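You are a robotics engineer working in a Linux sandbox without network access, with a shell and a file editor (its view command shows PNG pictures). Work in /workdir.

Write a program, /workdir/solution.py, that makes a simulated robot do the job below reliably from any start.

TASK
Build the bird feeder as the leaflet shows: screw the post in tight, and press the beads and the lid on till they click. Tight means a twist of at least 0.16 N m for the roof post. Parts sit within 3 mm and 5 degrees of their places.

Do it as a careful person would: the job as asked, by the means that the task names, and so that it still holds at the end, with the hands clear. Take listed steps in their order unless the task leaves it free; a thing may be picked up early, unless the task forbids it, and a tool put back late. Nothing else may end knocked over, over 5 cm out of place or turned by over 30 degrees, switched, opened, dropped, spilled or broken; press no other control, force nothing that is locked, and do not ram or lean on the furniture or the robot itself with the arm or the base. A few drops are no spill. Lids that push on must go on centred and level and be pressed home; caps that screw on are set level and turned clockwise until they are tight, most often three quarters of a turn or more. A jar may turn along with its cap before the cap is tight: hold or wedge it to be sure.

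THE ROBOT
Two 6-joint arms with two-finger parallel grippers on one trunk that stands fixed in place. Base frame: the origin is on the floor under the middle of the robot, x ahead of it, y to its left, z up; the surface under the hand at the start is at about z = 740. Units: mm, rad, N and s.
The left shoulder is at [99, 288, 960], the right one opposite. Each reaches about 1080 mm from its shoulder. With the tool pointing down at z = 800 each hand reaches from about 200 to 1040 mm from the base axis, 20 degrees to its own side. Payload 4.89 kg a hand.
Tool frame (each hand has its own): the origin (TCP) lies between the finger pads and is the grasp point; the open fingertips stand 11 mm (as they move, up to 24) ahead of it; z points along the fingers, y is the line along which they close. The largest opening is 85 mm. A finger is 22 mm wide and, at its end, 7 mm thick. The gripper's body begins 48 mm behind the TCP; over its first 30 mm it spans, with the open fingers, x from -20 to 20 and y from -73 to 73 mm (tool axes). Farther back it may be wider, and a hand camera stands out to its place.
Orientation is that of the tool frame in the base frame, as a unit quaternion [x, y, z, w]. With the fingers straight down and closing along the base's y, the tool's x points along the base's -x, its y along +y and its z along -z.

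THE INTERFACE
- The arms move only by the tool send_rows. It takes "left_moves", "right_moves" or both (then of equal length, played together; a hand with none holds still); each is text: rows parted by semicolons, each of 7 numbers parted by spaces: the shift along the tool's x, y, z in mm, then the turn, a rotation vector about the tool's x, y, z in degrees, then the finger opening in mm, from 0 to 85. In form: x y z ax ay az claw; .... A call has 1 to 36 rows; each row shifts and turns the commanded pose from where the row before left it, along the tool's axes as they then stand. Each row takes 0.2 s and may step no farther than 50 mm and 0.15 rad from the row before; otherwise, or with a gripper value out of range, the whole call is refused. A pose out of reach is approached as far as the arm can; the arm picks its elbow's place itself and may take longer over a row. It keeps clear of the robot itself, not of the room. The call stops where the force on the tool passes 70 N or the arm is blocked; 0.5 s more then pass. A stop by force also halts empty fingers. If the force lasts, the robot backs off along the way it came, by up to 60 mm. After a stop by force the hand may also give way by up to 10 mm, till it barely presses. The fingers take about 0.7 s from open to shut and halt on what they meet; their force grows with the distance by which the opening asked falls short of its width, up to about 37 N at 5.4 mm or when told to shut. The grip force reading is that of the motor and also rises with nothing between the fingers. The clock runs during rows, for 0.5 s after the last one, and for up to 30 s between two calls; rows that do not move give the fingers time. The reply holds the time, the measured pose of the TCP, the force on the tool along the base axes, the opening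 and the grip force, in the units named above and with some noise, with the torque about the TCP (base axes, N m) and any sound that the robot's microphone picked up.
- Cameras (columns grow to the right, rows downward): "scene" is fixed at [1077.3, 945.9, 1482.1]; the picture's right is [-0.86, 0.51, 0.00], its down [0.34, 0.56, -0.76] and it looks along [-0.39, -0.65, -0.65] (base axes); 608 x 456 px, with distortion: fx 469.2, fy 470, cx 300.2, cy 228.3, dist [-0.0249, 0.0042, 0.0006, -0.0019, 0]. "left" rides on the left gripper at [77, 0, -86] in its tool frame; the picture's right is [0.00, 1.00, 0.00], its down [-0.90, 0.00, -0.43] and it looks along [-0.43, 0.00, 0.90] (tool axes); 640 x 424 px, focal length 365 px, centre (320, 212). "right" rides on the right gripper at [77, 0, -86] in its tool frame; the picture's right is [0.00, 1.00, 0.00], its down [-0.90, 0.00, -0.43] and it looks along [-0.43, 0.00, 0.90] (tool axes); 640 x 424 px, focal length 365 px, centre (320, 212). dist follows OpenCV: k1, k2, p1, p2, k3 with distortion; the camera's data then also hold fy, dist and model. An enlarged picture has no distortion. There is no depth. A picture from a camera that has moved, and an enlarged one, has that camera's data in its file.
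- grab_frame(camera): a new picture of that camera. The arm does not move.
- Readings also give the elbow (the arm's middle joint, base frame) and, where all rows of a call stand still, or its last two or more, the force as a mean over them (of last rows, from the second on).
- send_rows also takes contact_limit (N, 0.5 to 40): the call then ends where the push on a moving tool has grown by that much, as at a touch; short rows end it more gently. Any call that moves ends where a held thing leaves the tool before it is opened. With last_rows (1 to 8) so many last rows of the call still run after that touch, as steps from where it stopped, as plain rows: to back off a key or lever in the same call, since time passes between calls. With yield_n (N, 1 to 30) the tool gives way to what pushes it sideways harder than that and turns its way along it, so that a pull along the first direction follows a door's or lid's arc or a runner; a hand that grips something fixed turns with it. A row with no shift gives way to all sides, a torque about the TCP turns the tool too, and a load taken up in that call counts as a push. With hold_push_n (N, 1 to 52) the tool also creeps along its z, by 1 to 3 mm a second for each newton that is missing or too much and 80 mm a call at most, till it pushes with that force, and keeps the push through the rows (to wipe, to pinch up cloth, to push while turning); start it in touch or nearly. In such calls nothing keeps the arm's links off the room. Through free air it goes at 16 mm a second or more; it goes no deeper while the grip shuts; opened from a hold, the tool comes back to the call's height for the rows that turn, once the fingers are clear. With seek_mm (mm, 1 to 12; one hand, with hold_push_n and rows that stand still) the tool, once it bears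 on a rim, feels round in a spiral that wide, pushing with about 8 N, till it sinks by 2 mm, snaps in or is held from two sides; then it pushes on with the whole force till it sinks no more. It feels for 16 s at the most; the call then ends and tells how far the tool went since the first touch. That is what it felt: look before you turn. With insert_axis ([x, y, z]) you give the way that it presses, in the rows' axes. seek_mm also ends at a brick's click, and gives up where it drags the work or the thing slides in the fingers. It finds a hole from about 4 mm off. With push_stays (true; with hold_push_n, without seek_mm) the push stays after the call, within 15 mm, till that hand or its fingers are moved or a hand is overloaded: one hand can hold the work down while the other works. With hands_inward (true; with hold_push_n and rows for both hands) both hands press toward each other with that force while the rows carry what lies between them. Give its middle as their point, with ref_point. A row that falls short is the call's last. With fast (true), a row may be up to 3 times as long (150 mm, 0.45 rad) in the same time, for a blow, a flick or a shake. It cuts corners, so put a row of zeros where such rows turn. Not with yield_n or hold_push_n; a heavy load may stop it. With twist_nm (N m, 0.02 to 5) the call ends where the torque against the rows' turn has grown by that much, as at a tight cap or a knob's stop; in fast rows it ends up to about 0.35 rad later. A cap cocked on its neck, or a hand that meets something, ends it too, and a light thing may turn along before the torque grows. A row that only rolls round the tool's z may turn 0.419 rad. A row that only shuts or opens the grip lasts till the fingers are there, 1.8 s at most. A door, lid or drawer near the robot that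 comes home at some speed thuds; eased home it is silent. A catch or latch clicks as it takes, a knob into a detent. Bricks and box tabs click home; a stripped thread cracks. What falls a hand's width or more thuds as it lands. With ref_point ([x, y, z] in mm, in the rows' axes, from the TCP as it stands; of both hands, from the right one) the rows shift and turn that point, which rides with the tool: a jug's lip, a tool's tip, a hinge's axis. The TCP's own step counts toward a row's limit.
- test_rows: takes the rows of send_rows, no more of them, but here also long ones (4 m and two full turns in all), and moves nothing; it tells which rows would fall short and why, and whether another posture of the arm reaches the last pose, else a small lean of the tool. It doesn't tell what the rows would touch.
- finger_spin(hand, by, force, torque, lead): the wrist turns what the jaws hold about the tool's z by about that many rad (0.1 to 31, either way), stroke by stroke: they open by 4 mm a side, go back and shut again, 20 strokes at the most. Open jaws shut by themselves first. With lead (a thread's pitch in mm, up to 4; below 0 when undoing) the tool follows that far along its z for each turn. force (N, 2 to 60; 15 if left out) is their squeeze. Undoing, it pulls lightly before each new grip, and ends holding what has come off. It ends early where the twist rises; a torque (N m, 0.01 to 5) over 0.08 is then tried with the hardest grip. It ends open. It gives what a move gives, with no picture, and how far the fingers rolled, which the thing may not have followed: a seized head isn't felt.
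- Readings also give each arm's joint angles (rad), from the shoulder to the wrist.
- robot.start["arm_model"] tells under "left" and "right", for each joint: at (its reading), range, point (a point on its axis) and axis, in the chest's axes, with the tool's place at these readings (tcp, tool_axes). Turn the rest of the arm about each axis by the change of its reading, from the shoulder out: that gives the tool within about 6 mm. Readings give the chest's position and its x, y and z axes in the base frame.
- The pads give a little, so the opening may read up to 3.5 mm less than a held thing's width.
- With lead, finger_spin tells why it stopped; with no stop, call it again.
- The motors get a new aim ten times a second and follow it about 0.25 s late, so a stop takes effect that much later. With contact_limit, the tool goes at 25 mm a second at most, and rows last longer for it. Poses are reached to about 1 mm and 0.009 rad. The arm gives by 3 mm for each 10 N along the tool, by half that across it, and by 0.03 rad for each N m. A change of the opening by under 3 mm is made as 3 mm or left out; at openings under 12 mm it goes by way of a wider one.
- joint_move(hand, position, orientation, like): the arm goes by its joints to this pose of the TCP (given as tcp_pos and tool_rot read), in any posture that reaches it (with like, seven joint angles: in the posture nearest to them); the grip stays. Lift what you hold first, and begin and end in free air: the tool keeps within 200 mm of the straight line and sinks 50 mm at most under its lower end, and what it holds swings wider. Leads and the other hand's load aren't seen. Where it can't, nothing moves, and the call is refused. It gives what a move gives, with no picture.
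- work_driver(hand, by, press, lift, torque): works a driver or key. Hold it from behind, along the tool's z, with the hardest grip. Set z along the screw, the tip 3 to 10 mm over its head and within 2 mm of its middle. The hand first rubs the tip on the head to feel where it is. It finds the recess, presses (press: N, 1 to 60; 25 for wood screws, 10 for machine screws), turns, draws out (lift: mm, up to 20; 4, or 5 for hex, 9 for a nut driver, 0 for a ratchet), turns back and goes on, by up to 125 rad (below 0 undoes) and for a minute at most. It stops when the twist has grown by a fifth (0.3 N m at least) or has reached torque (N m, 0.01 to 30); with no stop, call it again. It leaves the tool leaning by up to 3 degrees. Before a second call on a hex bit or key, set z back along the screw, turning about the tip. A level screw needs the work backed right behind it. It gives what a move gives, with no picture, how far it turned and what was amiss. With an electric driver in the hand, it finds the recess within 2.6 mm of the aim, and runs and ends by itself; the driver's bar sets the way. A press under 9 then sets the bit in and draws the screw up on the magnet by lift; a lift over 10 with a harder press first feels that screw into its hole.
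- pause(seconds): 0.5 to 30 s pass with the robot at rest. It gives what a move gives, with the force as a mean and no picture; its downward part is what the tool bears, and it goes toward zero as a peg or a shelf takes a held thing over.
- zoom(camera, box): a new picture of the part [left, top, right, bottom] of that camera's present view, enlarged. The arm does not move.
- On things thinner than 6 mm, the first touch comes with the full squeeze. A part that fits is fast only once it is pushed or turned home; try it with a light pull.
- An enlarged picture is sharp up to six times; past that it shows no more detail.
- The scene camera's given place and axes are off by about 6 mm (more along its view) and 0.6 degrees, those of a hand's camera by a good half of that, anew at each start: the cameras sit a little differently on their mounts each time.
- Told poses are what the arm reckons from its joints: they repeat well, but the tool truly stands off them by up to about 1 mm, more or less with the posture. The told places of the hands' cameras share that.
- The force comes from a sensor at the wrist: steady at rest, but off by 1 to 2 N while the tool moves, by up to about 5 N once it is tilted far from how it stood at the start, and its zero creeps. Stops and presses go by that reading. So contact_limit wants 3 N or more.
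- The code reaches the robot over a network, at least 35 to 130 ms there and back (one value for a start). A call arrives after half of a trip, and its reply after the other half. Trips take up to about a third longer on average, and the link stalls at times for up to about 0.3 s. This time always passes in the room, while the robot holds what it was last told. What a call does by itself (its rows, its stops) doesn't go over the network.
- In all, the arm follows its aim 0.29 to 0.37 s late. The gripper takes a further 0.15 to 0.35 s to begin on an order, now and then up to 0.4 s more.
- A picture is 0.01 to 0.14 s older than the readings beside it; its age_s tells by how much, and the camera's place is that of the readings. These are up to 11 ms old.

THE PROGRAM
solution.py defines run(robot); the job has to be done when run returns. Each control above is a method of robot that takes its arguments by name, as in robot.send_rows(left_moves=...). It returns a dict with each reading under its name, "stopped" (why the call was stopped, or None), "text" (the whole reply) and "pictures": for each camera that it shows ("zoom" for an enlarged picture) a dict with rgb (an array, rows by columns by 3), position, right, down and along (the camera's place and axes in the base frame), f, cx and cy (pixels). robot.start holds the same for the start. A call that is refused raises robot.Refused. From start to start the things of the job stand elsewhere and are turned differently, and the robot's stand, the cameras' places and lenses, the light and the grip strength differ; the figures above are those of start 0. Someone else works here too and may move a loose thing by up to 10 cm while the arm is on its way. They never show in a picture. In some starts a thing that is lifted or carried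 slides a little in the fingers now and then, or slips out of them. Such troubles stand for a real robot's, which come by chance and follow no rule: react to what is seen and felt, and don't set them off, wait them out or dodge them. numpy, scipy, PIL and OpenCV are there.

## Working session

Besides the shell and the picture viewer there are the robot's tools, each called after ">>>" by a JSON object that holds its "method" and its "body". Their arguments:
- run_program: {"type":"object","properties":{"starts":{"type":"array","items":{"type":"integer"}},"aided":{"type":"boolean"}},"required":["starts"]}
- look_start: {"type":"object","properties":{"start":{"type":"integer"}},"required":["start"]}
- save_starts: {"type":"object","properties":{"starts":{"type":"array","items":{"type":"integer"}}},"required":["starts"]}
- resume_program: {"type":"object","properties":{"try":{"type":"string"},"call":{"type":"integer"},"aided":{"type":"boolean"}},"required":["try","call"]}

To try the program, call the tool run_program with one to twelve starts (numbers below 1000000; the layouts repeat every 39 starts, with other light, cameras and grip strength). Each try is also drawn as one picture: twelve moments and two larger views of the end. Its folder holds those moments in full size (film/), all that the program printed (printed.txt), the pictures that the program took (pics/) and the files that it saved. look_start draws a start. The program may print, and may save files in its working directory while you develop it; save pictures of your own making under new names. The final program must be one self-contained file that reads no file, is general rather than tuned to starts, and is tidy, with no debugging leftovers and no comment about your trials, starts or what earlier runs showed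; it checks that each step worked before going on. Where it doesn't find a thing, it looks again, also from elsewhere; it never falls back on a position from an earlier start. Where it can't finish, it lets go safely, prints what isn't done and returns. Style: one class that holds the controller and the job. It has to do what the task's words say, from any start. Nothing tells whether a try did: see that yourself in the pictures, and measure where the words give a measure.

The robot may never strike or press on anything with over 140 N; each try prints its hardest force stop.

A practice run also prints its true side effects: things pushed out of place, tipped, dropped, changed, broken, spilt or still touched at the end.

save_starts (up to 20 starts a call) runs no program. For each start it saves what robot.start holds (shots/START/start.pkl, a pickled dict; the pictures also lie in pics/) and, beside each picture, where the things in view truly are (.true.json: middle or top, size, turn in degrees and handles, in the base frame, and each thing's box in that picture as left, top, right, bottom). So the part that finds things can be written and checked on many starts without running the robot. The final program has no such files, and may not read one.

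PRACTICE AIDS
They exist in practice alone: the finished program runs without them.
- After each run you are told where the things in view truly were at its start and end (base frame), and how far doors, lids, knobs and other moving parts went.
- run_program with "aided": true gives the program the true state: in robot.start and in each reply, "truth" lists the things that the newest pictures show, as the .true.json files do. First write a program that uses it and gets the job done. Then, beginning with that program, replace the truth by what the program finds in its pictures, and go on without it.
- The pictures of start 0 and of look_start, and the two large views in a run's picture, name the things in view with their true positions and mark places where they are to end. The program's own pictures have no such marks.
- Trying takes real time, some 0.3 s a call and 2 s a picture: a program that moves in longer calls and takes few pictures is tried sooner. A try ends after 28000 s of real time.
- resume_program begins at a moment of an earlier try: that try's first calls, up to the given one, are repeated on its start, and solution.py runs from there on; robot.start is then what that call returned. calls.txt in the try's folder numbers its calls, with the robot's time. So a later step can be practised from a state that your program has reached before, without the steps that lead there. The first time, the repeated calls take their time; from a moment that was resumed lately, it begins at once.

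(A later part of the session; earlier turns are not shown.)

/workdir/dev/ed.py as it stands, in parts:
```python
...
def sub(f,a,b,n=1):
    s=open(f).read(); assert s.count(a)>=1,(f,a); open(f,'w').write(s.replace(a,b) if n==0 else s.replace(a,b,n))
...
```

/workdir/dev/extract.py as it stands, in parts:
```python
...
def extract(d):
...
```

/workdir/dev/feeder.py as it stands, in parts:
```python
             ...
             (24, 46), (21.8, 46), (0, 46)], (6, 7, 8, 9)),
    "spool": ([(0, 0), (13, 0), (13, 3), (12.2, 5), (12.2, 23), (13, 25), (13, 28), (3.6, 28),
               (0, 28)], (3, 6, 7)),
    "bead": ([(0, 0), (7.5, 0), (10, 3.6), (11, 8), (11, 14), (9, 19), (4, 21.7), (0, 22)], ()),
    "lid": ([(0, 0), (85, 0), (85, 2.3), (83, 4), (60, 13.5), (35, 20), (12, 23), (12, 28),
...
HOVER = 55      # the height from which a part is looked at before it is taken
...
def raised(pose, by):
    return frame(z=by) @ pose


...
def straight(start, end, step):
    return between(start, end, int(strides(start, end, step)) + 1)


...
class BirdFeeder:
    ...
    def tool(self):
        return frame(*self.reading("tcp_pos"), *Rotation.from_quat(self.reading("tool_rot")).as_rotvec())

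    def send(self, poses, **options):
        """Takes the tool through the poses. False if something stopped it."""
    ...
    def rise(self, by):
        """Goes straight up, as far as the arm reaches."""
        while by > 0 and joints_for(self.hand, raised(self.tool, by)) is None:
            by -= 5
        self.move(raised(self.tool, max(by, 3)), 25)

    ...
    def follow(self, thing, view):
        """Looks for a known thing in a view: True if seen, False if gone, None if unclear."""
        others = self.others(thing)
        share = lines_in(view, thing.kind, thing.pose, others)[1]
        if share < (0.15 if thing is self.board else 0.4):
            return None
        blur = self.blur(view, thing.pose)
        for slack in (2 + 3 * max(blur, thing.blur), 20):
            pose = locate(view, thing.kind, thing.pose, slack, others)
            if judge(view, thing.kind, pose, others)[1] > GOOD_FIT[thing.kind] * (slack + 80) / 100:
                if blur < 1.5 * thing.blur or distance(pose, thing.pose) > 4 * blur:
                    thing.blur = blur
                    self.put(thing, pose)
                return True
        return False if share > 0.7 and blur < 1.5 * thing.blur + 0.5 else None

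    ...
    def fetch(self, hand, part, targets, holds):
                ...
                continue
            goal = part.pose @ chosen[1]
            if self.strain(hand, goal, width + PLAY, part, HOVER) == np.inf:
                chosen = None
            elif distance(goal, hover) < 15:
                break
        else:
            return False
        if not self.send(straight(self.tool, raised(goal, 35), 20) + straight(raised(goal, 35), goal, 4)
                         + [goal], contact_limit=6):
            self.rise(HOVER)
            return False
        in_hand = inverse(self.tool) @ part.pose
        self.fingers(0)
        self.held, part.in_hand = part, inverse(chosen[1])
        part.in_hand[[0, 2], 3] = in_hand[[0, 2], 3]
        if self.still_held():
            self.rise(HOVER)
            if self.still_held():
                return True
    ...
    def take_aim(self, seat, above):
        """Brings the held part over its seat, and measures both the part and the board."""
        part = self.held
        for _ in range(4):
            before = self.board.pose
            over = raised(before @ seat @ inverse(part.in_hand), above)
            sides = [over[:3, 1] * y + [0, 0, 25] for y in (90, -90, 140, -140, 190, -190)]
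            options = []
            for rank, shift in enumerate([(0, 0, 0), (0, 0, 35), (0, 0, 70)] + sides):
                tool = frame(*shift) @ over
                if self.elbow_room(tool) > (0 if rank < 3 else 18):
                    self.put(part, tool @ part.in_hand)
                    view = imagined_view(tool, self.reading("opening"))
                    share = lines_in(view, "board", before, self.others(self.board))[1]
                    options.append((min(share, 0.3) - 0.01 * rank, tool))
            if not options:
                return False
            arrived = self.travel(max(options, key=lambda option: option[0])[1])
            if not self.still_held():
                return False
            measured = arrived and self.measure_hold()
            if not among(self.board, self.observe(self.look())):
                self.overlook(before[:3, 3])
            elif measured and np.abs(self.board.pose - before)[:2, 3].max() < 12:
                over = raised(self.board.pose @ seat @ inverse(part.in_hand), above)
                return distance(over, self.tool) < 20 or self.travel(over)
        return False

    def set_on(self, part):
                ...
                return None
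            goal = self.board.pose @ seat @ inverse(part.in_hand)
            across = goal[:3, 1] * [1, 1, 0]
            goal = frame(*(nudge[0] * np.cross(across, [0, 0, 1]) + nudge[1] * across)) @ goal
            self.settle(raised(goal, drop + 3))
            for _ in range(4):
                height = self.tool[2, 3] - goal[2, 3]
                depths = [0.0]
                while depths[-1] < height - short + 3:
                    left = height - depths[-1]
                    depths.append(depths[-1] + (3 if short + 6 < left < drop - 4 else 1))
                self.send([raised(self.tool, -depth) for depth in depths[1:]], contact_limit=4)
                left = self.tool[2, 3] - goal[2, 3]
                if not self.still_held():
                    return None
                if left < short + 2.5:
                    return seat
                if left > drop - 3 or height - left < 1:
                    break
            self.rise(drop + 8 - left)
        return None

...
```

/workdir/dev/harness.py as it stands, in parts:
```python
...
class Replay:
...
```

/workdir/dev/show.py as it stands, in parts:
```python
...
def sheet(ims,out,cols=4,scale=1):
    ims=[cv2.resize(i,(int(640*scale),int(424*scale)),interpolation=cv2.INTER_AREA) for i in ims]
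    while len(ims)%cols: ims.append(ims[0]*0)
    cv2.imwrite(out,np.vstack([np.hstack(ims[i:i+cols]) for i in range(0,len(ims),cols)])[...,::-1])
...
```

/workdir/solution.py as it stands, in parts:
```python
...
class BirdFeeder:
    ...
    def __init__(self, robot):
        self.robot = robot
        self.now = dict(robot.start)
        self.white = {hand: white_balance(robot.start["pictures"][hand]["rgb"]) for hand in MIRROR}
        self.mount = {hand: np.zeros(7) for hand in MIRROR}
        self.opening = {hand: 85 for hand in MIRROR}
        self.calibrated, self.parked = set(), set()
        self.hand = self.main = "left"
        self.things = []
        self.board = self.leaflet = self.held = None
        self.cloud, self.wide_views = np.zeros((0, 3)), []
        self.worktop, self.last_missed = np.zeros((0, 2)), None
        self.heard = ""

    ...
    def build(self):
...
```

```bash
cd /workdir && cat build.py dev/ed.py dev/harness.py dev/replay.py dev/lg.sh dev/pic.py dev/extract.py dev/t_ov.py dev/t_look.py dev/t_bead.py dev/t_held.py; ls runs
```

```text
import sys
s=''.join(open(f'/workdir/src/{n}.py').read() for n in ('p1_geometry','p2_vision','p3_job','p4_work'))
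open('/workdir/dev/feeder.py','w').write(s)
if 'final' not in sys.argv:
    s+='''

def run(robot):
    import sys; sys.path.insert(0,'/workdir/dev')
    import harness
    harness.instrument(globals(),robot)[1]()
'''
open('/workdir/solution.py','w').write(s)
G,Vn,J,W=('/workdir/src/%s.py'%n for n in ('p1_geometry','p2_vision','p3_job','p4_work'))
def sub(f,a,b,n=1):
    s=open(f).read(); assert s.count(a)>=1,(f,a); open(f,'w').write(s.replace(a,b) if n==0 else s.replace(a,b,n))
def cut(f,a,b,new):
    s=open(f).read(); i=s.index(a); j=s.index(b,i); open(f,'w').write(s[:i]+new+s[j:])
import pickle, time, traceback, functools, os
import numpy as np
def fmt(v):
    if isinstance(v,np.ndarray) and v.shape==(4,4):
        t=np.degrees(np.arccos(np.clip(abs(v[2,2]),-1,1)))
        return '<%.1f %.1f %.1f y%.1f t%.1f>'%(*v[:3,3],np.degrees(np.arctan2(v[1,1],v[0,1]))-90,t)
    if isinstance(v,np.ndarray): return str(v.round(2).tolist()) if v.size<12 else 'arr'
    if hasattr(v,'kind'): return v.kind+fmt(v.pose)
    if isinstance(v,(list,tuple)): return '['+','.join(fmt(x) for x in v)+']' if len(v)<4 else '[%d]'%len(v)
    if isinstance(v,(float,np.floating)): return '%.2f'%v
    if hasattr(v,'camera'): return 'view'
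    if callable(v): return 'f'
    return str(v)
class Rec:
    def __init__(s,robot,log):
        s.r=robot; s.start=robot.start; s.Refused=robot.Refused; s.calls=[]; s.log=log
    def __getattr__(s,n):
        def f(**kw):
            r=getattr(s.r,n)(**kw); s.calls.append((n,kw,r))
            if 'time' in r and n=='send_rows':
                h='left' if 'left_moves' in kw else 'right'
                ex=[l for l in r['text'].split('\n') if not l.startswith(('left_','right_','chest','time')) and 'joints allow' not in l]
                s.log('#%d %s t%.0f n%d %s p%s F%s T%s o%.1f %s'%(len(s.calls),h[0],r['time'],kw[h+'_moves'].count(';')+1,{k:v for k,v in kw.items() if 'moves' not in k} or '',r[h+'_tcp_pos'],r[h+'_ft_force'],r[h+'_torque'][2],r[h+'_opening'],' | '.join(ex)[:170]))
            else: s.log('#%d %s'%(len(s.calls),n))
            return r
        return f
class Replay:
    class Refused(Exception): pass
        s.start,s.calls=pickle.load(open(path,'rb')); s.i=0
    def __getattr__(s,n):
        def f(**kw):
            if s.i>=len(s.calls): raise SystemExit('end of record')
            m,k,r=s.calls[s.i]; s.i+=1
            if m!=n or set(k)!=set(kw): raise SystemExit('diverged at %d: %s %s'%(s.i,m,n))
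            return r
        return f
TRACED='get_bearings search overlook calibrate do_step mount_part fetch plan rearrange set_down set_on take_aim measure_hold screw_in press_home in_place put_away make_way lose_held add forget park'.split()
def instrument(G,robot,logname='log.txt',save=True):
    f=open(logname,'w'); depth=[0]
    def log(*a): print(' '*depth[0]+' '.join(map(str,a)),file=f,flush=True)
    C=G['BirdFeeder']; rec=Rec(robot,log)
    class D(C): pass
    def wrap(n):
        m=getattr(C,n)
        def g(self,*a,**k):
            log('>'+n,*[fmt(x) for x in a]); depth[0]+=1; t=time.process_time()
            before=self.held.in_hand.copy() if n=='measure_hold' else None
            try: r=m(self,*a,**k)
            finally: depth[0]-=1
            ex=''
            if n=='measure_hold':
                d=self.held.in_hand; ex='%s d%s rot%s'%(self.held.kind,(d[:3,3]-before[:3,3]).round(2).tolist(),np.degrees(G['turn_of'](d@np.linalg.inv(before))).round(1).tolist())
            if n=='calibrate': ex=fmt(self.mount[self.hand]*[1,1,1,57.3,57.3,57.3,100])+fmt(a[0])
            if n in('take_aim','in_place'): ex=fmt(self.board)
            if n=='get_bearings': ex='\n'.join([' ']+['   T '+fmt(t)+' %.2f'%t.blur for t in self.things])
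            if n not in('add','forget','park','overlook'): log('<'+n,fmt(r),ex,'(%.1fs)'%(time.process_time()-t))
            return r
        setattr(D,n,g)
    for n in TRACED:
        if hasattr(C,n): wrap(n)
    L=[]
    def state(s): return dict(things=[(t.kind,t.pose.copy(),t.seat is not None,t is s.held) for t in s.things],held=s.held and (s.held.kind,s.held.in_hand.copy()))
    def view_of(s,p):
        import sys
        if L: L[-1]['after']=state(s)
        L.append(dict(n=len(rec.calls),picture=p,tool=s.tool,opening=s.reading('opening'),white=s.white[s.hand],mount=s.mount[s.hand].copy(),hand=s.hand,by=sys._getframe(2).f_code.co_name,before=state(s)))
        return C.view_of(s,p)
    D.view_of=view_of
    job=D(rec); job.log=log
    def go():
        try: job.build()
        except Exception: log(traceback.format_exc()); raise
        finally:
            log('END cpu %.0f'%time.process_time())
            if save:
                pickle.dump((robot.start,rec.calls),open('calls.pkl','wb'))
                L[-1]['after']=state(job)
                pickle.dump([{k:v for k,v in l.items() if k!='picture'} for l in L],open('states.pkl','wb'))
    return job,go
import sys; sys.path.insert(0,'/workdir/dev')
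import harness
G={}; exec(compile(open('/workdir/dev/feeder.py').read(),'/workdir/dev/feeder.py','exec'),G)
for d in sys.argv[1:]:
    r=harness.Replay(f'/workdir/runs/{d}/calls.pkl')
    job,go=harness.instrument(G,r,'/workdir/tmp/replay.txt',False)
    try: go(); print(d,'ended',r.i)
    except SystemExit as e: print(d,e)
#!/bin/bash
# usage: lg.sh run [from-pattern] : condensed log
f=/workdir/runs/$1/log.txt
awk -v p="$2" 'BEGIN{on=(p=="")} p!="" && $0~p {on=1} on' $f | grep -vE "^ *(>park|>search|<search True|>measure_hold|>in_place|>set_on|>take_aim|>plan|>fetch|#[0-9]+ (grab|zoom))" | sed -E 's/stopped in row ([0-9]+) \((left|right) hand\): /STOP\1 /; s/the force on the tool changed by as much as was asked.*/touch/; s/ \([0-9.]+s\)$//' | cut -c1-${W:-150}
import sys,pickle
from show import sheet
start,calls=pickle.load(open(sys.argv[1]+'/calls.pkl','rb'))
ims=[list(calls[int(a)-1][2]['pictures'].values())[0]['rgb'] for a in sys.argv[2:]]
sheet(ims,'/workdir/tmp/a.png',min(len(ims),2 if len(ims)<5 else 3),1 if len(ims)<5 else .8)
"""replays a run with its own solution.py and stores every look with the state before/after it"""
import sys,pickle,copy,os; sys.path.insert(0,'/workdir/dev')
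import harness,numpy as np
import functools
@functools.lru_cache(2)
def extract(d):
    out=f'/workdir/runs/{d}/looks.pkl'
    if os.path.exists(out): return pickle.load(open(out,'rb'))
    st=f'/workdir/runs/{d}/states.pkl'
    if os.path.exists(st):
        start,calls=pickle.load(open(f'/workdir/runs/{d}/calls.pkl','rb')); L=pickle.load(open(st,'rb'))
        for l in L: l['picture']=start['pictures'][l['hand']] if l['n']==0 else list(calls[l['n']-1][2]['pictures'].values())[0]
        return L
    G={}; exec(open(f'/workdir/runs/{d}/solution.py').read(),G)
    r=harness.Replay(f'/workdir/runs/{d}/calls.pkl'); C=G['BirdFeeder']; L=[]
    def state(s): return dict(things=[(t.kind,t.pose.copy(),t.seat is not None,t is s.held) for t in s.things],held=s.held and (s.held.kind,s.held.in_hand.copy()))
    class D(C):
        def view_of(s,p):
            if L: L[-1]['after']=state(s)
            L.append(dict(n=r.i,picture=p,tool=s.tool,opening=s.reading('opening'),white=s.white[s.hand],mount=s.mount[s.hand].copy(),hand=s.hand,by=sys._getframe(2).f_code.co_name,before=state(s),run=d))
            return C.view_of(s,p)
    j=D(r)
    try: j.build()
    except SystemExit as e: print(d,e)
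    L[-1]['after']=state(j)
    pickle.dump(L,open(out,'wb')); return L
if __name__=='__main__':
    for d in sys.argv[1:]: print(d,len(extract(d)))
from t_prof import *
def ov(v,kind,pose,o=None,col=(255,0,255),others=()):
    if o is None: o=np.clip(v.rgb,0,255).astype(np.uint8).copy()
    for u in project(v,apply(pose,lines_in(v,kind,pose,list(others))[0][:,:3])): cv2.circle(o,(int(u[0]*16),int(u[1]*16)),12,col,-1,cv2.LINE_AA,4)
    return o
def get(d,n): return [l for l in extract(d) if l['n']==n][0]
if __name__=='__main__':
    ims=[]
    for a in sys.argv[1:]:
        d,n=a.split(':'); l=get(d,int(n)); v=V(l); kind,ih=l['before']['held']; tool=l['tool']
        p=locate_held(v,kind,tool@ih,tool@frame(z=apply(ih,np.array([0,0,HOLDS[kind][1]]))[2]))
        o=ov(v,kind,tool@ih,col=(0,255,0))
        ims.append(o if p is None else ov(v,kind,p,o))
    sheet(ims,'/workdir/tmp/a.png',2,1.25)
from t_ov import *
def things(l,when='before'): return [SimpleNamespace(kind=k,pose=p,fit=f,held=h) for k,p,f,h in l[when]['things']]
if __name__=='__main__':
    ims=[]
    for a in sys.argv[1:]:
        d,n=a.split(':'); l=get(d,int(n)); v=V(l); T=things(l); o=None
        if l['before']['held']:
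            for t in T:
                if t.held: t.pose=l['tool']@l['before']['held'][1]
        for t in T:
            oth=[x for x in T if x is not t]
            o=ov(v,t.kind,t.pose,o,(0,255,0) if t.kind=='board' else (255,0,255),oth)
            sh,sc=judge(v,t.kind,t.pose,oth) if t.kind!='leaflet' else (0,0)
            if t.kind=='board': print(a,t.kind,'%.2f %.2f'%(sh,sc))
        ims.append(o)
    sheet(ims,'/workdir/tmp/a.png',2 if len(ims)<5 else 3,1.2 if len(ims)<5 else .9)
from t_look import *
import feeder
from scipy.optimize import least_squares
L=[l for l in extract('018_start0') if l['by']=='measure_hold' and l['before']['held'][0]=='bead']
sel=[l for l in L if l['n'] in (278,401,424,439,444,532,649,603)]
Vs=[V(l) for l in sel]
def prof(q): return [(0,0),(q[0],0),(11,q[1]),(11,q[2]),(q[3],q[4]),(q[5],22),(0,22)]
q=np.array([8,8,14,9,19,5.])
poses=[]
for l,v in zip(sel,Vs):
    p=l['tool']@l['before']['held'][1]; m=middle_of('bead',p)
    if l['n'] not in(278,649,603):
        p=frame(*m)@np.block([[l['tool'][:3,:3],np.zeros((3,1))],[np.zeros((1,3)),np.ones((1,1))]])@frame(rx=np.pi/2)@frame(z=-11)
    poses.append(p)
def fit(q,first=False):
    feeder.PROFILES['bead']=(prof(q),()); tot=0
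    for i,v in enumerate(Vs):
        piv=frame(*middle_of('bead',poses[i])); 
        p=refine([v],'bead',poses[i],piv,[3,3,3,.05,.05,.05],[],(20,10,5,3) if first else (3,2))[0]
        if first: poses[i]=p
        Ls=lines_in(v,'bead',p,[])[0]; P,px,N=nearest_edges(v,Ls,p,3)
        e=((project(v,apply(p,P))-px)*N).sum(1); tot+=(np.minimum(e**2,4).sum()+4*(len(Ls)-len(e)))/len(Ls)
    return tot/len(Vs)
best=fit(q,True); print(best)
for step in(.5,.25):
  for it in range(2):
    for k in range(6):
        for s in(1,-1):
            r=q.copy(); r[k]+=s*step; c=fit(r)
            if c<best: best,q=c,r
    best=fit(q,True); print(q,best)
sheet([ov(v,'bead',p) for v,p in list(zip(Vs,poses))[:6]],'/workdir/tmp/a.png',3,.8)
for l,p in zip(sel,poses): print(l['n'],apply(inverse(l['tool']),middle_of('bead',p)).round(1))
from t_prof import *
import time
rng=np.random.default_rng(0); res={}; t0=time.time(); n=0
for d in sys.argv[1:]:
    L=[l for l in extract(d) if l['by']=='measure_hold']; last=None
    for l in L:
        kind,ih=l['before']['held']
        if kind=='short rail' and last==kind and rng.random()<.85: continue
        last=kind
        v=V(l); tool=l['tool']; h=HOLDS[kind][1]
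        def run(ih):
            p=locate_held(v,kind,tool@ih,tool@frame(z=apply(ih,np.array([0,0,h]))[2]))
            return None if p is None else inverse(tool)@p
        ref=run(ih)
        if ref is None: print(d,l['n'],kind,'None'); continue
        e=ref[:3,3]-ih[:3,3]; errs=[]
        for k in range(4):
            g=frame(z=apply(ref,np.array([0,0,h]))[2])
            p=run(shifted(ref,g,[rng.uniform(-4,4),0,rng.uniform(-3,3),0,rng.uniform(-.05,.05)*(kind!='bead'),0])); n+=1
            errs.append(99 if p is None else np.linalg.norm(p[:3,3]-ref[:3,3]))
        res.setdefault(kind,[]).extend(errs)
        if max(errs)>1 or np.abs(e).max()>1.5: print(d,l['n'],kind,e.round(1),np.degrees(turn_of(ref@inverse(ih))).round(1),np.round(errs,1),'%.2f'%judge(v,kind,tool@ref,[])[1])
print((time.time()-t0)/n); print({k:np.percentile(v,[50,90,100]).round(2).tolist() for k,v in res.items()})
001_start0
003_start17
004_start0
005_start0
006_start0
007_start0
008_start17
009_start17
010_start17
011_start17
012_start17
013_start17
014_start1
014_start13
014_start14
014_start3
015_start17
016_start0
016_start14
016_start17
016_start3
017_start0
017_start14
017_start17
017_start3
018_start0
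018_start1
018_start2
018_start8
```

```bash
cd /workdir/runs && for d in 01[4-8]_*; do if [ -f $d/log.txt ]; then grep -B6 "left the tool" $d/log.txt | grep -vE "grab|zoom|park|plan" | sed "s/^/$d /" | cut -c1-200; fi; done | head -70; cat ../dev/t_prof.py; cat ../dev/show.py
```

```text
017_start14    #156 r t419 n18  p[691.8, 77.5, 844.7] F[-0.6, 0.0, 1.6] T-0.03 o57.5 
017_start14    #158 r t423 n11 {'contact_limit': 6} p[691.2, 77.3, 792.8] F[-0.1, -0.3, 1.6] T0.01 o57.5 
017_start14    #159 r t425 n1  p[691.2, 77.2, 793.2] F[-0.2, -0.1, 4.0] T0.0 o47.6 
017_start14    #160 r t427 n4  p[691.1, 77.0, 847.7] F[-0.6, 0.0, 1.6] T-0.04 o35.2 stopped in row 4 (right hand): the held thing left the tool; the commanded pose is now the measured one
018_start0    #213 l t556 n18  p[499.6, 4.2, 823.5] F[-0.7, -0.2, 0.1] T-0.06 o28.0 
018_start0    #215 l t560 n12 {'contact_limit': 6} p[501.6, 2.9, 768.3] F[-0.6, -0.3, 0.1] T-0.03 o28.0 
018_start0    #216 l t562 n1  p[501.6, 2.8, 768.3] F[-0.2, -0.6, 0.5] T-0.04 o18.1 
018_start0    #217 l t563 n4  p[502.0, 2.8, 823.2] F[-0.4, -0.4, -0.4] T-0.05 o0.0 stopped in row 4 (left hand): the held thing left the tool; the commanded pose is now the measured one
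018_start0 --
018_start0    #379 l t893 n12 {'contact_limit': 6} p[598.3, 337.1, 765.9] F[0.3, 0.1, 0.3] T-0.01 o32.1 
018_start0    #380 l t895 n1  p[598.3, 337.1, 765.9] F[0.3, 0.0, 0.4] T-0.02 o21.1 
018_start0    #381 l t896 n4  p[598.2, 337.3, 821.4] F[0.3, -0.3, -0.6] T-0.04 o21.1 
018_start0   <fetch True  (0.9s)
018_start0   >set_on bead<597.9 337.2 740.0 y0.0 t0.0>
018_start0    >take_aim <-85.0 -55.0 70.0 y-90.0 t0.0> 22.00
018_start0     #382 l t900 n21  p[529.7, 136.4, 858.2] F[-0.2, -0.5, 0.1] T-0.03 o0.0 stopped in row 16 (left hand): the held thing left the tool; the commanded pose is now the measured one
018_start1    #399 l t837 n6  p[820.5, 324.8, 823.3] F[-0.1, -0.8, 0.2] T0.0 o27.6 
018_start1    #401 l t841 n12 {'contact_limit': 6} p[821.5, 324.2, 768.1] F[-0.2, -0.4, -0.4] T0.0 o27.6 
018_start1    #402 l t843 n1  p[821.5, 324.2, 768.0] F[0.2, -0.3, -0.2] T0.01 o17.9 
018_start1    #403 l t844 n4  p[821.6, 324.1, 824.0] F[0.0, -0.3, -0.7] T-0.02 o0.0 stopped in row 4 (left hand): the held thing left the tool; the commanded pose is now the measured one
018_start1 --
018_start1    #482 l t988 n12 {'contact_limit': 6} p[817.5, 324.4, 768.7] F[0.2, 0.0, -0.2] T0.0 o27.6 
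018_start1    #483 l t990 n1  p[817.5, 324.3, 768.8] F[-0.1, 0.1, 0.8] T-0.01 o17.9 
018_start1    #484 l t991 n4  p[817.3, 324.7, 823.3] F[-0.1, 0.0, -0.6] T-0.01 o17.9 
018_start1   <fetch True  (0.6s)
018_start1   >set_on long rail<771.6 324.1 740.0 y0.1 t0.0>
018_start1    >take_aim <0.0 -55.0 46.0 y0.0 t0.0> 46.00
018_start1     #485 l t995 n17  p[798.7, 76.4, 931.4] F[0.2, -0.2, 0.2] T-0.01 o0.0 heard: thud | stopped in row 15 (left hand): the held thing left the tool; the commanded pose is now the measured on
018_start1 --
018_start1    #490 l t1011 n11 {'contact_limit': 6} p[795.4, 66.2, 768.2] F[-0.5, -0.3, 0.3] T-0.01 o27.9 
018_start1    #491 l t1012 n1  p[795.4, 66.1, 768.1] F[-0.4, -0.3, 0.3] T0.0 o17.9 
018_start1    #492 l t1014 n4  p[795.4, 66.2, 822.9] F[0.0, -0.5, -0.3] T-0.02 o17.9 
018_start1   <fetch True  (0.7s)
018_start1   >set_on long rail<765.6 31.8 740.0 y49.4 t0.0>
018_start1    >take_aim <0.0 -55.0 46.0 y0.0 t0.0> 46.00
018_start1     #493 l t1015 n7  p[794.8, 67.5, 885.7] F[-0.2, -0.3, -0.2] T-0.01 o0.0 stopped in row 4 (left hand): the held thing left the tool; the commanded pose is now the measured one
018_start8    #213 l t550 n11 {'contact_limit': 6} p[520.8, -57.7, 768.3] F[-1.5, 0.5, 0.5] T0.06 o28.0 
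018_start8    #214 l t552 n1  p[520.9, -57.7, 768.4] F[-1.2, 0.5, 0.8] T0.06 o17.9 
018_start8    #215 l t553 n4  p[520.6, -57.2, 823.4] F[-1.5, 0.5, -0.4] T0.03 o17.9 
018_start8   <fetch True  (0.7s)
018_start8   >set_on short rail<537.0 -71.8 740.0 y-40.6 t0.0>
018_start8    >take_aim <-85.0 0.0 58.0 y-90.0 t0.0> 34.00
018_start8     #216 l t555 n18  p[551.8, -31.3, 975.5] F[-1.1, 0.1, 0.0] T0.03 o0.0 heard: thud | stopped in row 7 (left hand): the held thing left the tool; the commanded pose is now the measured one
018_start8 --
018_start8    <take_aim False board<698.7 138.7 740.0 y47.4 t0.0> (6.9s)
018_start8   <set_on None  (6.9s)
018_start8  <mount_part False  (8.0s)
018_start8  >put_away
018_start8   >set_down [8]
018_start8    #274 l t673 n16  p[432.6, 53.5, 1062.0] F[-1.3, 0.3, 0.5] T0.02 o0.0 heard: thud, thud | stopped in row 9 (left hand): the held thing left the tool; the commanded pose is now the measure
018_start8 --
018_start8     >measure_hold
018_start8     <measure_hold True bead d[-0.49, -0.07, -0.09] rot[-0.0, 0.1, -0.0] (0.2s)
018_start8     >overlook [698.78, 138.94, 740.0]
018_start8      #527 l t1151 n16  p[558.9, 200.5, 1082.6] F[-0.6, -0.4, 0.0] T0.06 o0.0 heard: thud | stopped in row 16 (left hand): the held thing left the tool; the commanded pose is now the measure
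from extract import *
from feeder import *
import cv2
from show import sheet
def V(l): return make_view(l['picture'],l['tool'],l['opening'],l['white'],l['mount'])
if __name__=='__main__':
  ims=[]
  for d in ('015_start17','017_start3'):
    for kind in ('spool','cup'):
        l=[l for l in extract(d) if l['by']=='measure_hold' and l['before']['held'][0]==kind][0]
        v=V(l); pose=l['tool']@l['after']['held'][1]
        eye=apply(inverse(pose),v.eye); b=np.arctan2(eye[1],eye[0])
        prof=np.array(PROFILES[kind][0]); zs=np.arange(0.01,prof[-1,1],.25); rs=np.interp(zs,prof[1:-1,1],prof[1:-1,0])
        an=b+np.linspace(-.6,.6,60)
        P=np.stack([rs[:,None]*np.cos(an),rs[:,None]*np.sin(an),zs[:,None]+0*an],-1)
        im=sample(v.rgb,project(v,apply(pose,P))).mean(1)
        g=np.linalg.norm(np.gradient(im,axis=0),axis=1)
        print(d,kind,[(float(zs[i].round(2)),int(g[i])) for i in range(1,len(g)-1) if g[i]>4 and g[i]>g[i-1] and g[i]>=g[i+1]])
        o=np.clip(v.rgb,0,255).astype(np.uint8).copy()
        for u in project(v,apply(pose,lines_in(v,kind,pose,[])[0][:,:3])): cv2.circle(o,(int(u[0]*16),int(u[1]*16)),16,(255,0,255),-1,cv2.LINE_AA,4)
        ims.append(o)
  sheet(ims,'/workdir/tmp/a.png',2)
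import sys,pickle,cv2,numpy as np
def sheet(ims,out,cols=4,scale=1):
    ims=[cv2.resize(i,(int(640*scale),int(424*scale)),interpolation=cv2.INTER_AREA) for i in ims]
    while len(ims)%cols: ims.append(ims[0]*0)
    cv2.imwrite(out,np.vstack([np.hstack(ims[i:i+cols]) for i in range(0,len(ims),cols)])[...,::-1])
if __name__=='__main__':
    ims=[p['rgb'] for f in sys.argv[1:] for p in pickle.load(open(f,'rb'))]
    sheet(ims,'/workdir/tmp/a.png',4,.75)
```

```bash
cd /workdir/dev && cat > mkresume.py <<'E'
"""mkresume.py RUN KIND [nth mount_part] : stores the job's state at the start of that step"""
import sys,pickle; sys.path.insert(0,'/workdir/dev')
import harness
d,kind=sys.argv[1:3]; nth=int(sys.argv[3]) if len(sys.argv)>3 else 1
G={}; exec(open(f'/workdir/runs/{d}/solution.py').read(),G)
r=harness.Replay(f'/workdir/runs/{d}/calls.pkl'); C=G['BirdFeeder']; n=[0]
class D(C):
    def mount_part(s,part):
        n[0]+=part.kind==kind
        if n[0]==nth:
            st={k:v for k,v in s.__dict__.items() if k not in('robot','log')}; st['wide_views']=[]
            pickle.dump(st,open(f'/workdir/tmp/state_{d}_{kind.replace(" ","")}{nth}.pkl','wb')); print('call',r.i,f'state_{d}_{kind.replace(" ","")}{nth}.pkl'); raise SystemExit
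        return C.mount_part(s,part)
j=D(r)
if r.state: j.__dict__.update(r.state); j.get_bearings=lambda:None
j.build()
E
python3 - <<'E'
from ed import *
H='/workdir/dev/harness.py'
sub(H,"s.start,s.calls=pickle.load(open(path,'rb')); s.i=0","""s.start,s.calls=pickle.load(open(path,'rb')); s.i=0
        p=path.replace('calls.pkl','resumed.pkl'); s.state=pickle.load(open(p,'rb')) if os.path.exists(p) else None""")
sub(H,"    job=D(rec); job.log=log\n","""    st=robot.state if isinstance(robot,Replay) else None
    if not isinstance(robot,Replay) and robot.start['time']>0:
        st=pickle.load(open('/workdir/tmp/resume.pkl','rb')); pickle.dump(st,open('resumed.pkl','wb'))
    if st:
        import types
        rec.start=dict(robot.start,pictures={h:dict(rgb=np.zeros((9,9,3),np.uint8)) for h in('left','right')})
    job=D(rec); job.log=log
    if st: job.__dict__.update(st); job.get_bearings=lambda:None
    if os.path.exists('/workdir/dev/hook.py'): exec(open('/workdir/dev/hook.py').read(),dict(G,job=job,D=D,C=C,log=log,robot=rec))
""")
E
python3 mkresume.py 018_start2 bead; python3 mkresume.py 018_start0 bead; python3 mkresume.py 018_start8 bead; grep -n "" ../runs/018_start2/calls.txt | sed -n '1,3p;200,203p'
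```

```text
call 230 state_018_start2_bead1.pkl
call 271 state_018_start0_bead1.pkl
call 248 state_018_start8_bead1.pkl
1:1 7.6 s send_rows
2:2 10.9 s send_rows
3:3 11.0 s grab_frame
200:200 515.0 s send_rows
201:201 516.3 s send_rows
202:202 517.9 s send_rows
203:203 517.9 s grab_frame
```

```bash
cd /workdir/dev && cat > t_bead2.py <<'E'
from t_look import *
import feeder
L=[l for l in extract('018_start0') if l['by']=='measure_hold' and l['before']['held'][0]=='bead']
sel=[l for l in L if l['n'] in (278,401,424,649)]
ims=[]
for l in sel:
    ims.append(l['picture']['rgb'])
sheet(ims,'/workdir/tmp/a.png',2,1)
E
python3 t_bead2.py
```

```text
(no output)
```

View /workdir/tmp/a.png

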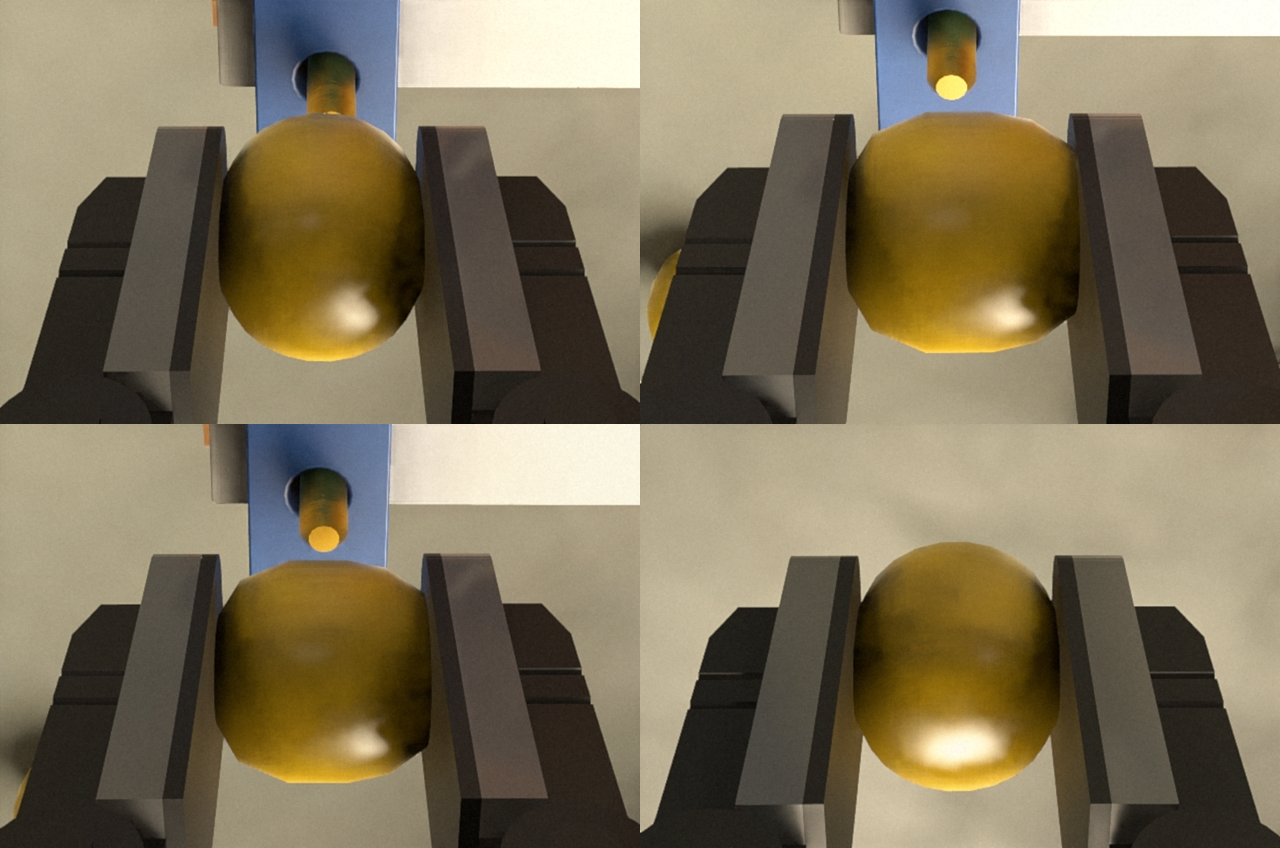

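```bash
cd /workdir/dev && python3 - <<'E'
from ed import *
sub(G,'''"bead": ([(0, 0), (7.5, 0), (10, 3.6), (11, 8), (11, 14), (9, 19), (4, 21.7), (0, 22)], ()),''',
'''"bead": ([(0, 0), (3.2, 0), (7, 0), (9, 2), (11, 8), (11, 14), (9, 19), (5, 22), (0, 22)], (1,)),''')
sub(G,'''"spool": ([(0, 0), (13, 0), (13, 3), (12.2, 5), (12.2, 23), (13, 25), (13, 28), (3.6, 28),
               (0, 28)], (3, 6, 7)),''','''"spool": ([(0, 0), (3.6, 0), (13, 0), (13, 3), (12.2, 5), (12.2, 23), (13, 25), (13, 28),
               (3.6, 28), (0, 28)], (1, 4, 7, 8)),''')
sub(J,"if share < (0.15 if thing is self.board else 0.4):","if share < (0.08 if thing is self.board else 0.4):")
sub(J,"if blur < 1.5 * thing.blur or distance","if blur < 1.5 * thing.blur + 0.6 or distance")
sub(W,"options.append((min(share, 0.3) - 0.01 * rank, tool))","options.append((min(share, 0.25) - 0.02 * rank, tool))")
sub(W,"while depths[-1] < height - short + 3:","while depths[-1] < height - short + 4.5:")
sub(W,'''                self.send([raised(self.tool, -depth) for depth in depths[1:]], contact_limit=4)
''','''                free = self.send([raised(self.tool, -depth) for depth in depths[1:]], contact_limit=4)
''')
sub(W,'''                if left < short + 2.5:
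                    return seat
                if left > drop - 3 or height - left < 1:''','''                if left < short + 2.5 and not free:
                    return seat
                if free or left > drop - 3 or height - left < 1:''')
sub(W,'''        if not self.send(straight(self.tool, raised(goal, 35), 20) + straight(raised(goal, 35), goal, 4)
                         + [goal], contact_limit=6):
            self.rise(HOVER)
''','''        near = raised(goal, 35)
        self.send(straight(self.tool, near, 20) + straight(near, goal, 4) + [goal], contact_limit=6)
        if self.tool[2, 3] > goal[2, 3] + 3:
            self.rise(HOVER)
''')
E
cd .. && python3 build.py && cp tmp/state_018_start2_bead1.pkl tmp/resume.pkl && cd dev && python3 t_ov.py 018_start0:278 018_start0:649 018_start0:603 && python3 t_held.py 018_start2
```

```text
Stopped: a bead could not be fitted. Not fitted: bead, lid.
018_start2 32 post [ 0.9 -0.2 -0.2] [0.1 0.3 0.1] [1.7 2.4 1.7 2.8] 0.51
018_start2 152 spool [ 3.1 -0.4  0.3] [0.  0.3 0. ] [0.1 0.3 0.  0. ] 0.69
018_start2 181 long rail [0.2 0.6 2.3] [ 0.   1.1 -0.1] [1.4 1.2 1.6 2.8] 0.80
018_start2 196 long rail [-0.3  0.3  1.2] [ 0.  -0.7 -0. ] [3.2 1.9 2.7 0.8] 0.81
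018_start2 210 short rail [-0.3 -0.2  0.9] [-0.   0.2 -0.3] [0.7 0.9 1.2 1. ] 0.72
018_start2 237 bead [-0.6 -0.   0.4] [ 0.  -6.8  0. ] [0.5 1.4 1.2 0.2] 0.62
018_start2 242 bead [ 0.7  0.  -1.4] [-0.   0.1 -0. ] [1.6 1.  0.3 1.6] 0.70
018_start2 247 bead [ 0.3 -0.3 -0.2] [-0. -0. -0.] [0.5 0.5 1.  0.4] 0.69
018_start2 257 bead [ 0.4  0.2 -1.9] [-0. -6. -0.] [0.3 0.7 0.4 0.3] 0.78
018_start2 275 bead [ 0.2 -0.1 -0.5] [-0.   0.1 -0. ] [0.7 0.6 1.1 0.3] 0.70
018_start2 280 bead [-0.1 -0.1  0.4] [ 0.  -0.1  0. ] [1.1 1.2 1.1 0.7] 0.69
018_start2 285 bead [0.2 0.2 0.4] [ 0.  -0.1  0. ] [0.6 1.  0.8 1.1] 0.71
018_start2 290 bead [ 0.7  0.2 -1.8] [ 0.  -2.3  0. ] [0.9 0.5 0.2 0.5] 0.74
018_start2 309 bead [ 0.9 -0.  -1.1] [-0. -0. -0.] [1.5 1.1 1.4 1.6] 0.59
018_start2 319 bead [-0.4  0.   0.1] [0. 0. 0.] [1.3 0.9 0.9 0.7] 0.64
018_start2 324 bead [ 0.5  0.2 -2.6] [-0.   4.6 -0. ] [0.8 0.3 0.5 0. ] 0.71
018_start2 340 bead [-1.2 -0.2  0.9] [-0.   9.2 -0. ] [1.3 1.1 1.2 1.3] 0.61
018_start2 345 bead [-0.2 -0.1  0.3] [-0.  -0.1 -0. ] [0.2 2.9 0.7 0.7] 0.58
018_start2 350 bead [-0.1  0.  -2. ] [-0.  -9.3 -0. ] [1.5 1.4 1.4 1.2] 0.68
018_start2 355 bead [-0.1 -0.1  0.7] [0.  4.6 0. ] [1.7 0.3 0.7 1.5] 0.64
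018_start2 360 bead [-0.1  0.3 -0. ] [-0.  0. -0.] [3.7 0.8 0.9 1. ] 0.48
018_start2 374 bead [-2.   0.1 -0.6] [ 0.  -7.6  0. ] [2.5 1.7 2.4 1. ] 0.64
018_start2 379 bead [ 0.7 -0.1 -0.8] [-0. -0. -0.] [2.1 0.9 1.5 1.3] 0.60
018_start2 389 bead [ 0.4 -0.  -1.9] [-0.  -6.8 -0. ] [0.6 1.1 0.6 0.4] 0.71
018_start2 394 bead [ 0.   0.2 -0.5] [-0.   0.1 -0. ] [2.  0.3 0.9 1. ] 0.59
018_start2 407 bead [ 0.1 -0.2 -0.5] [-0.  0. -0.] [2.1 1.  1.  1.4] 0.65
018_start2 417 bead [ 0.4  0.2 -1.8] [ 0.  -6.2  0. ] [0.2 0.2 0.1 0. ] 0.76
018_start2 422 bead [-0.   0.1  0.1] [ 0. -0.  0.] [1.  0.3 1.3 0.4] 0.66
018_start2 427 bead [-0.3  0.3  0. ] [ 0.  -0.1  0. ] [0.5 0.9 1.8 0.6] 0.67
018_start2 441 bead [-0.4 -0.1  0.3] [ 0.  -6.1  0. ] [1.6 1.4 1.7 1.5] 0.67
018_start2 446 bead [ 0.9 -0.2 -2.9] [ 0.  -2.3  0. ] [0.4 0.5 0.7 0.5] 0.73
018_start2 451 bead [ 1.6  0.  -5. ] [-0.  -0.1 -0. ] [0.1 0.2 0.4 1.1] 0.63
018_start2 456 bead [-0.3 -0.1  0.5] [ 0.  -0.1  0. ] [1.6 1.4 1.1 0.8] 0.52
018_start2 461 bead [-1.4  0.1  1.7] [-0.   1.1 -0. ] [0.6 0.7 1.1 0.8] 0.59
018_start2 474 bead [-0.1 -0.1  0.1] [ 0.  -0.1  0. ] [1.  1.3 0.9 0.5] 0.71
018_start2 479 bead [0.1 0.  0.4] [ 0. -0.  0.] [0.7 1.8 1.7 0.8] 0.70
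018_start2 484 bead [ 0.2  0.  -4.2] [-0.  -1.2 -0. ] [0.8 2.3 1.5 2.6] 0.63
018_start2 494 bead [-0.1  0.1  0.3] [-0. -0. -0.] [1.7 0.5 1.2 1.7] 0.61
018_start2 512 bead [ 1.  -0.  -3.5] [-0. -3. -0.] [1.1 1.2 0.9 0.9] 0.66
018_start2 517 bead [-0.2  0.   0. ] [ 0.  -0.1  0. ] [1.7 1.5 2.1 1.4] 0.61
018_start2 522 bead [ 0.2 -0.2 -0.3] [0. 0. 0.] [0.8 0.8 1.6 0.8] 0.59
018_start2 527 bead [1.1 0.3 0.3] [0.  9.2 0. ] [0.3 2.8 0.7 0.8] 0.62
018_start2 543 bead [ 0.1 -0.3  0.3] [-0.   0.1 -0. ] [1.2 1.6 1.7 1.9] 0.71
018_start2 548 bead [ 0.5  0.1 -3.6] [-0.  -3.1 -0. ] [1.  0.9 0.8 1.1] 0.65
018_start2 553 bead [ 1.2 -0.1 -2.1] [-0.  -6.1 -0. ] [0.4 0.6 0.6 0.5] 0.70
018_start2 563 bead [-1.6  0.  -1.4] [-0.  -1.5 -0. ] [0.1 0.8 0.4 0.1] 0.53
018_start2 577 bead [-0.2 -0.1  0.1] [-0. -0. -0.] [0.5 0.4 1.4 0.5] 0.71
018_start2 582 bead [ 0.1 -0.   0. ] [ 0. -0.  0.] [0.4 1.5 0.3 1.1] 0.71
018_start2 587 bead [0.  0.  0.1] [ 0.  -0.1  0. ] [2.  0.3 0.5 2.5] 0.71
018_start2 592 bead [ 0.3 -0.1 -0.2] [ 0. -0.  0.] [0.6 1.4 1.4 1.4] 0.71
018_start2 597 bead [-1.4  0.   0.5] [ 0.  -5.7  0. ] [1.3 0.4 0.9 3.4] 0.57
018_start2 615 bead [-0.1 -0.1  0.1] [-0. -0. -0.] [1.6 1.  0.3 0.8] 0.70
018_start2 620 bead [-0.   0.5  0.1] [ 0. -0.  0.] [0.3 2.2 0.5 0.2] 0.69
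018_start2 625 bead [ 0.4 -0.2 -5.8] [-0.   6.1 -0. ] [0.6 0.4 0.2 0.8] 0.63
0.6590170885835375
{'post': [2.07, 2.7, 2.83], 'cup': [0.11, 0.17, 0.27], 'spool': [0.05, 0.09, 0.32], 'long rail': [1.71, 2.93, 3.24], 'short rail': [0.91, 1.11, 1.17], 'bead': [0.78, 1.68, 3.68]}
```

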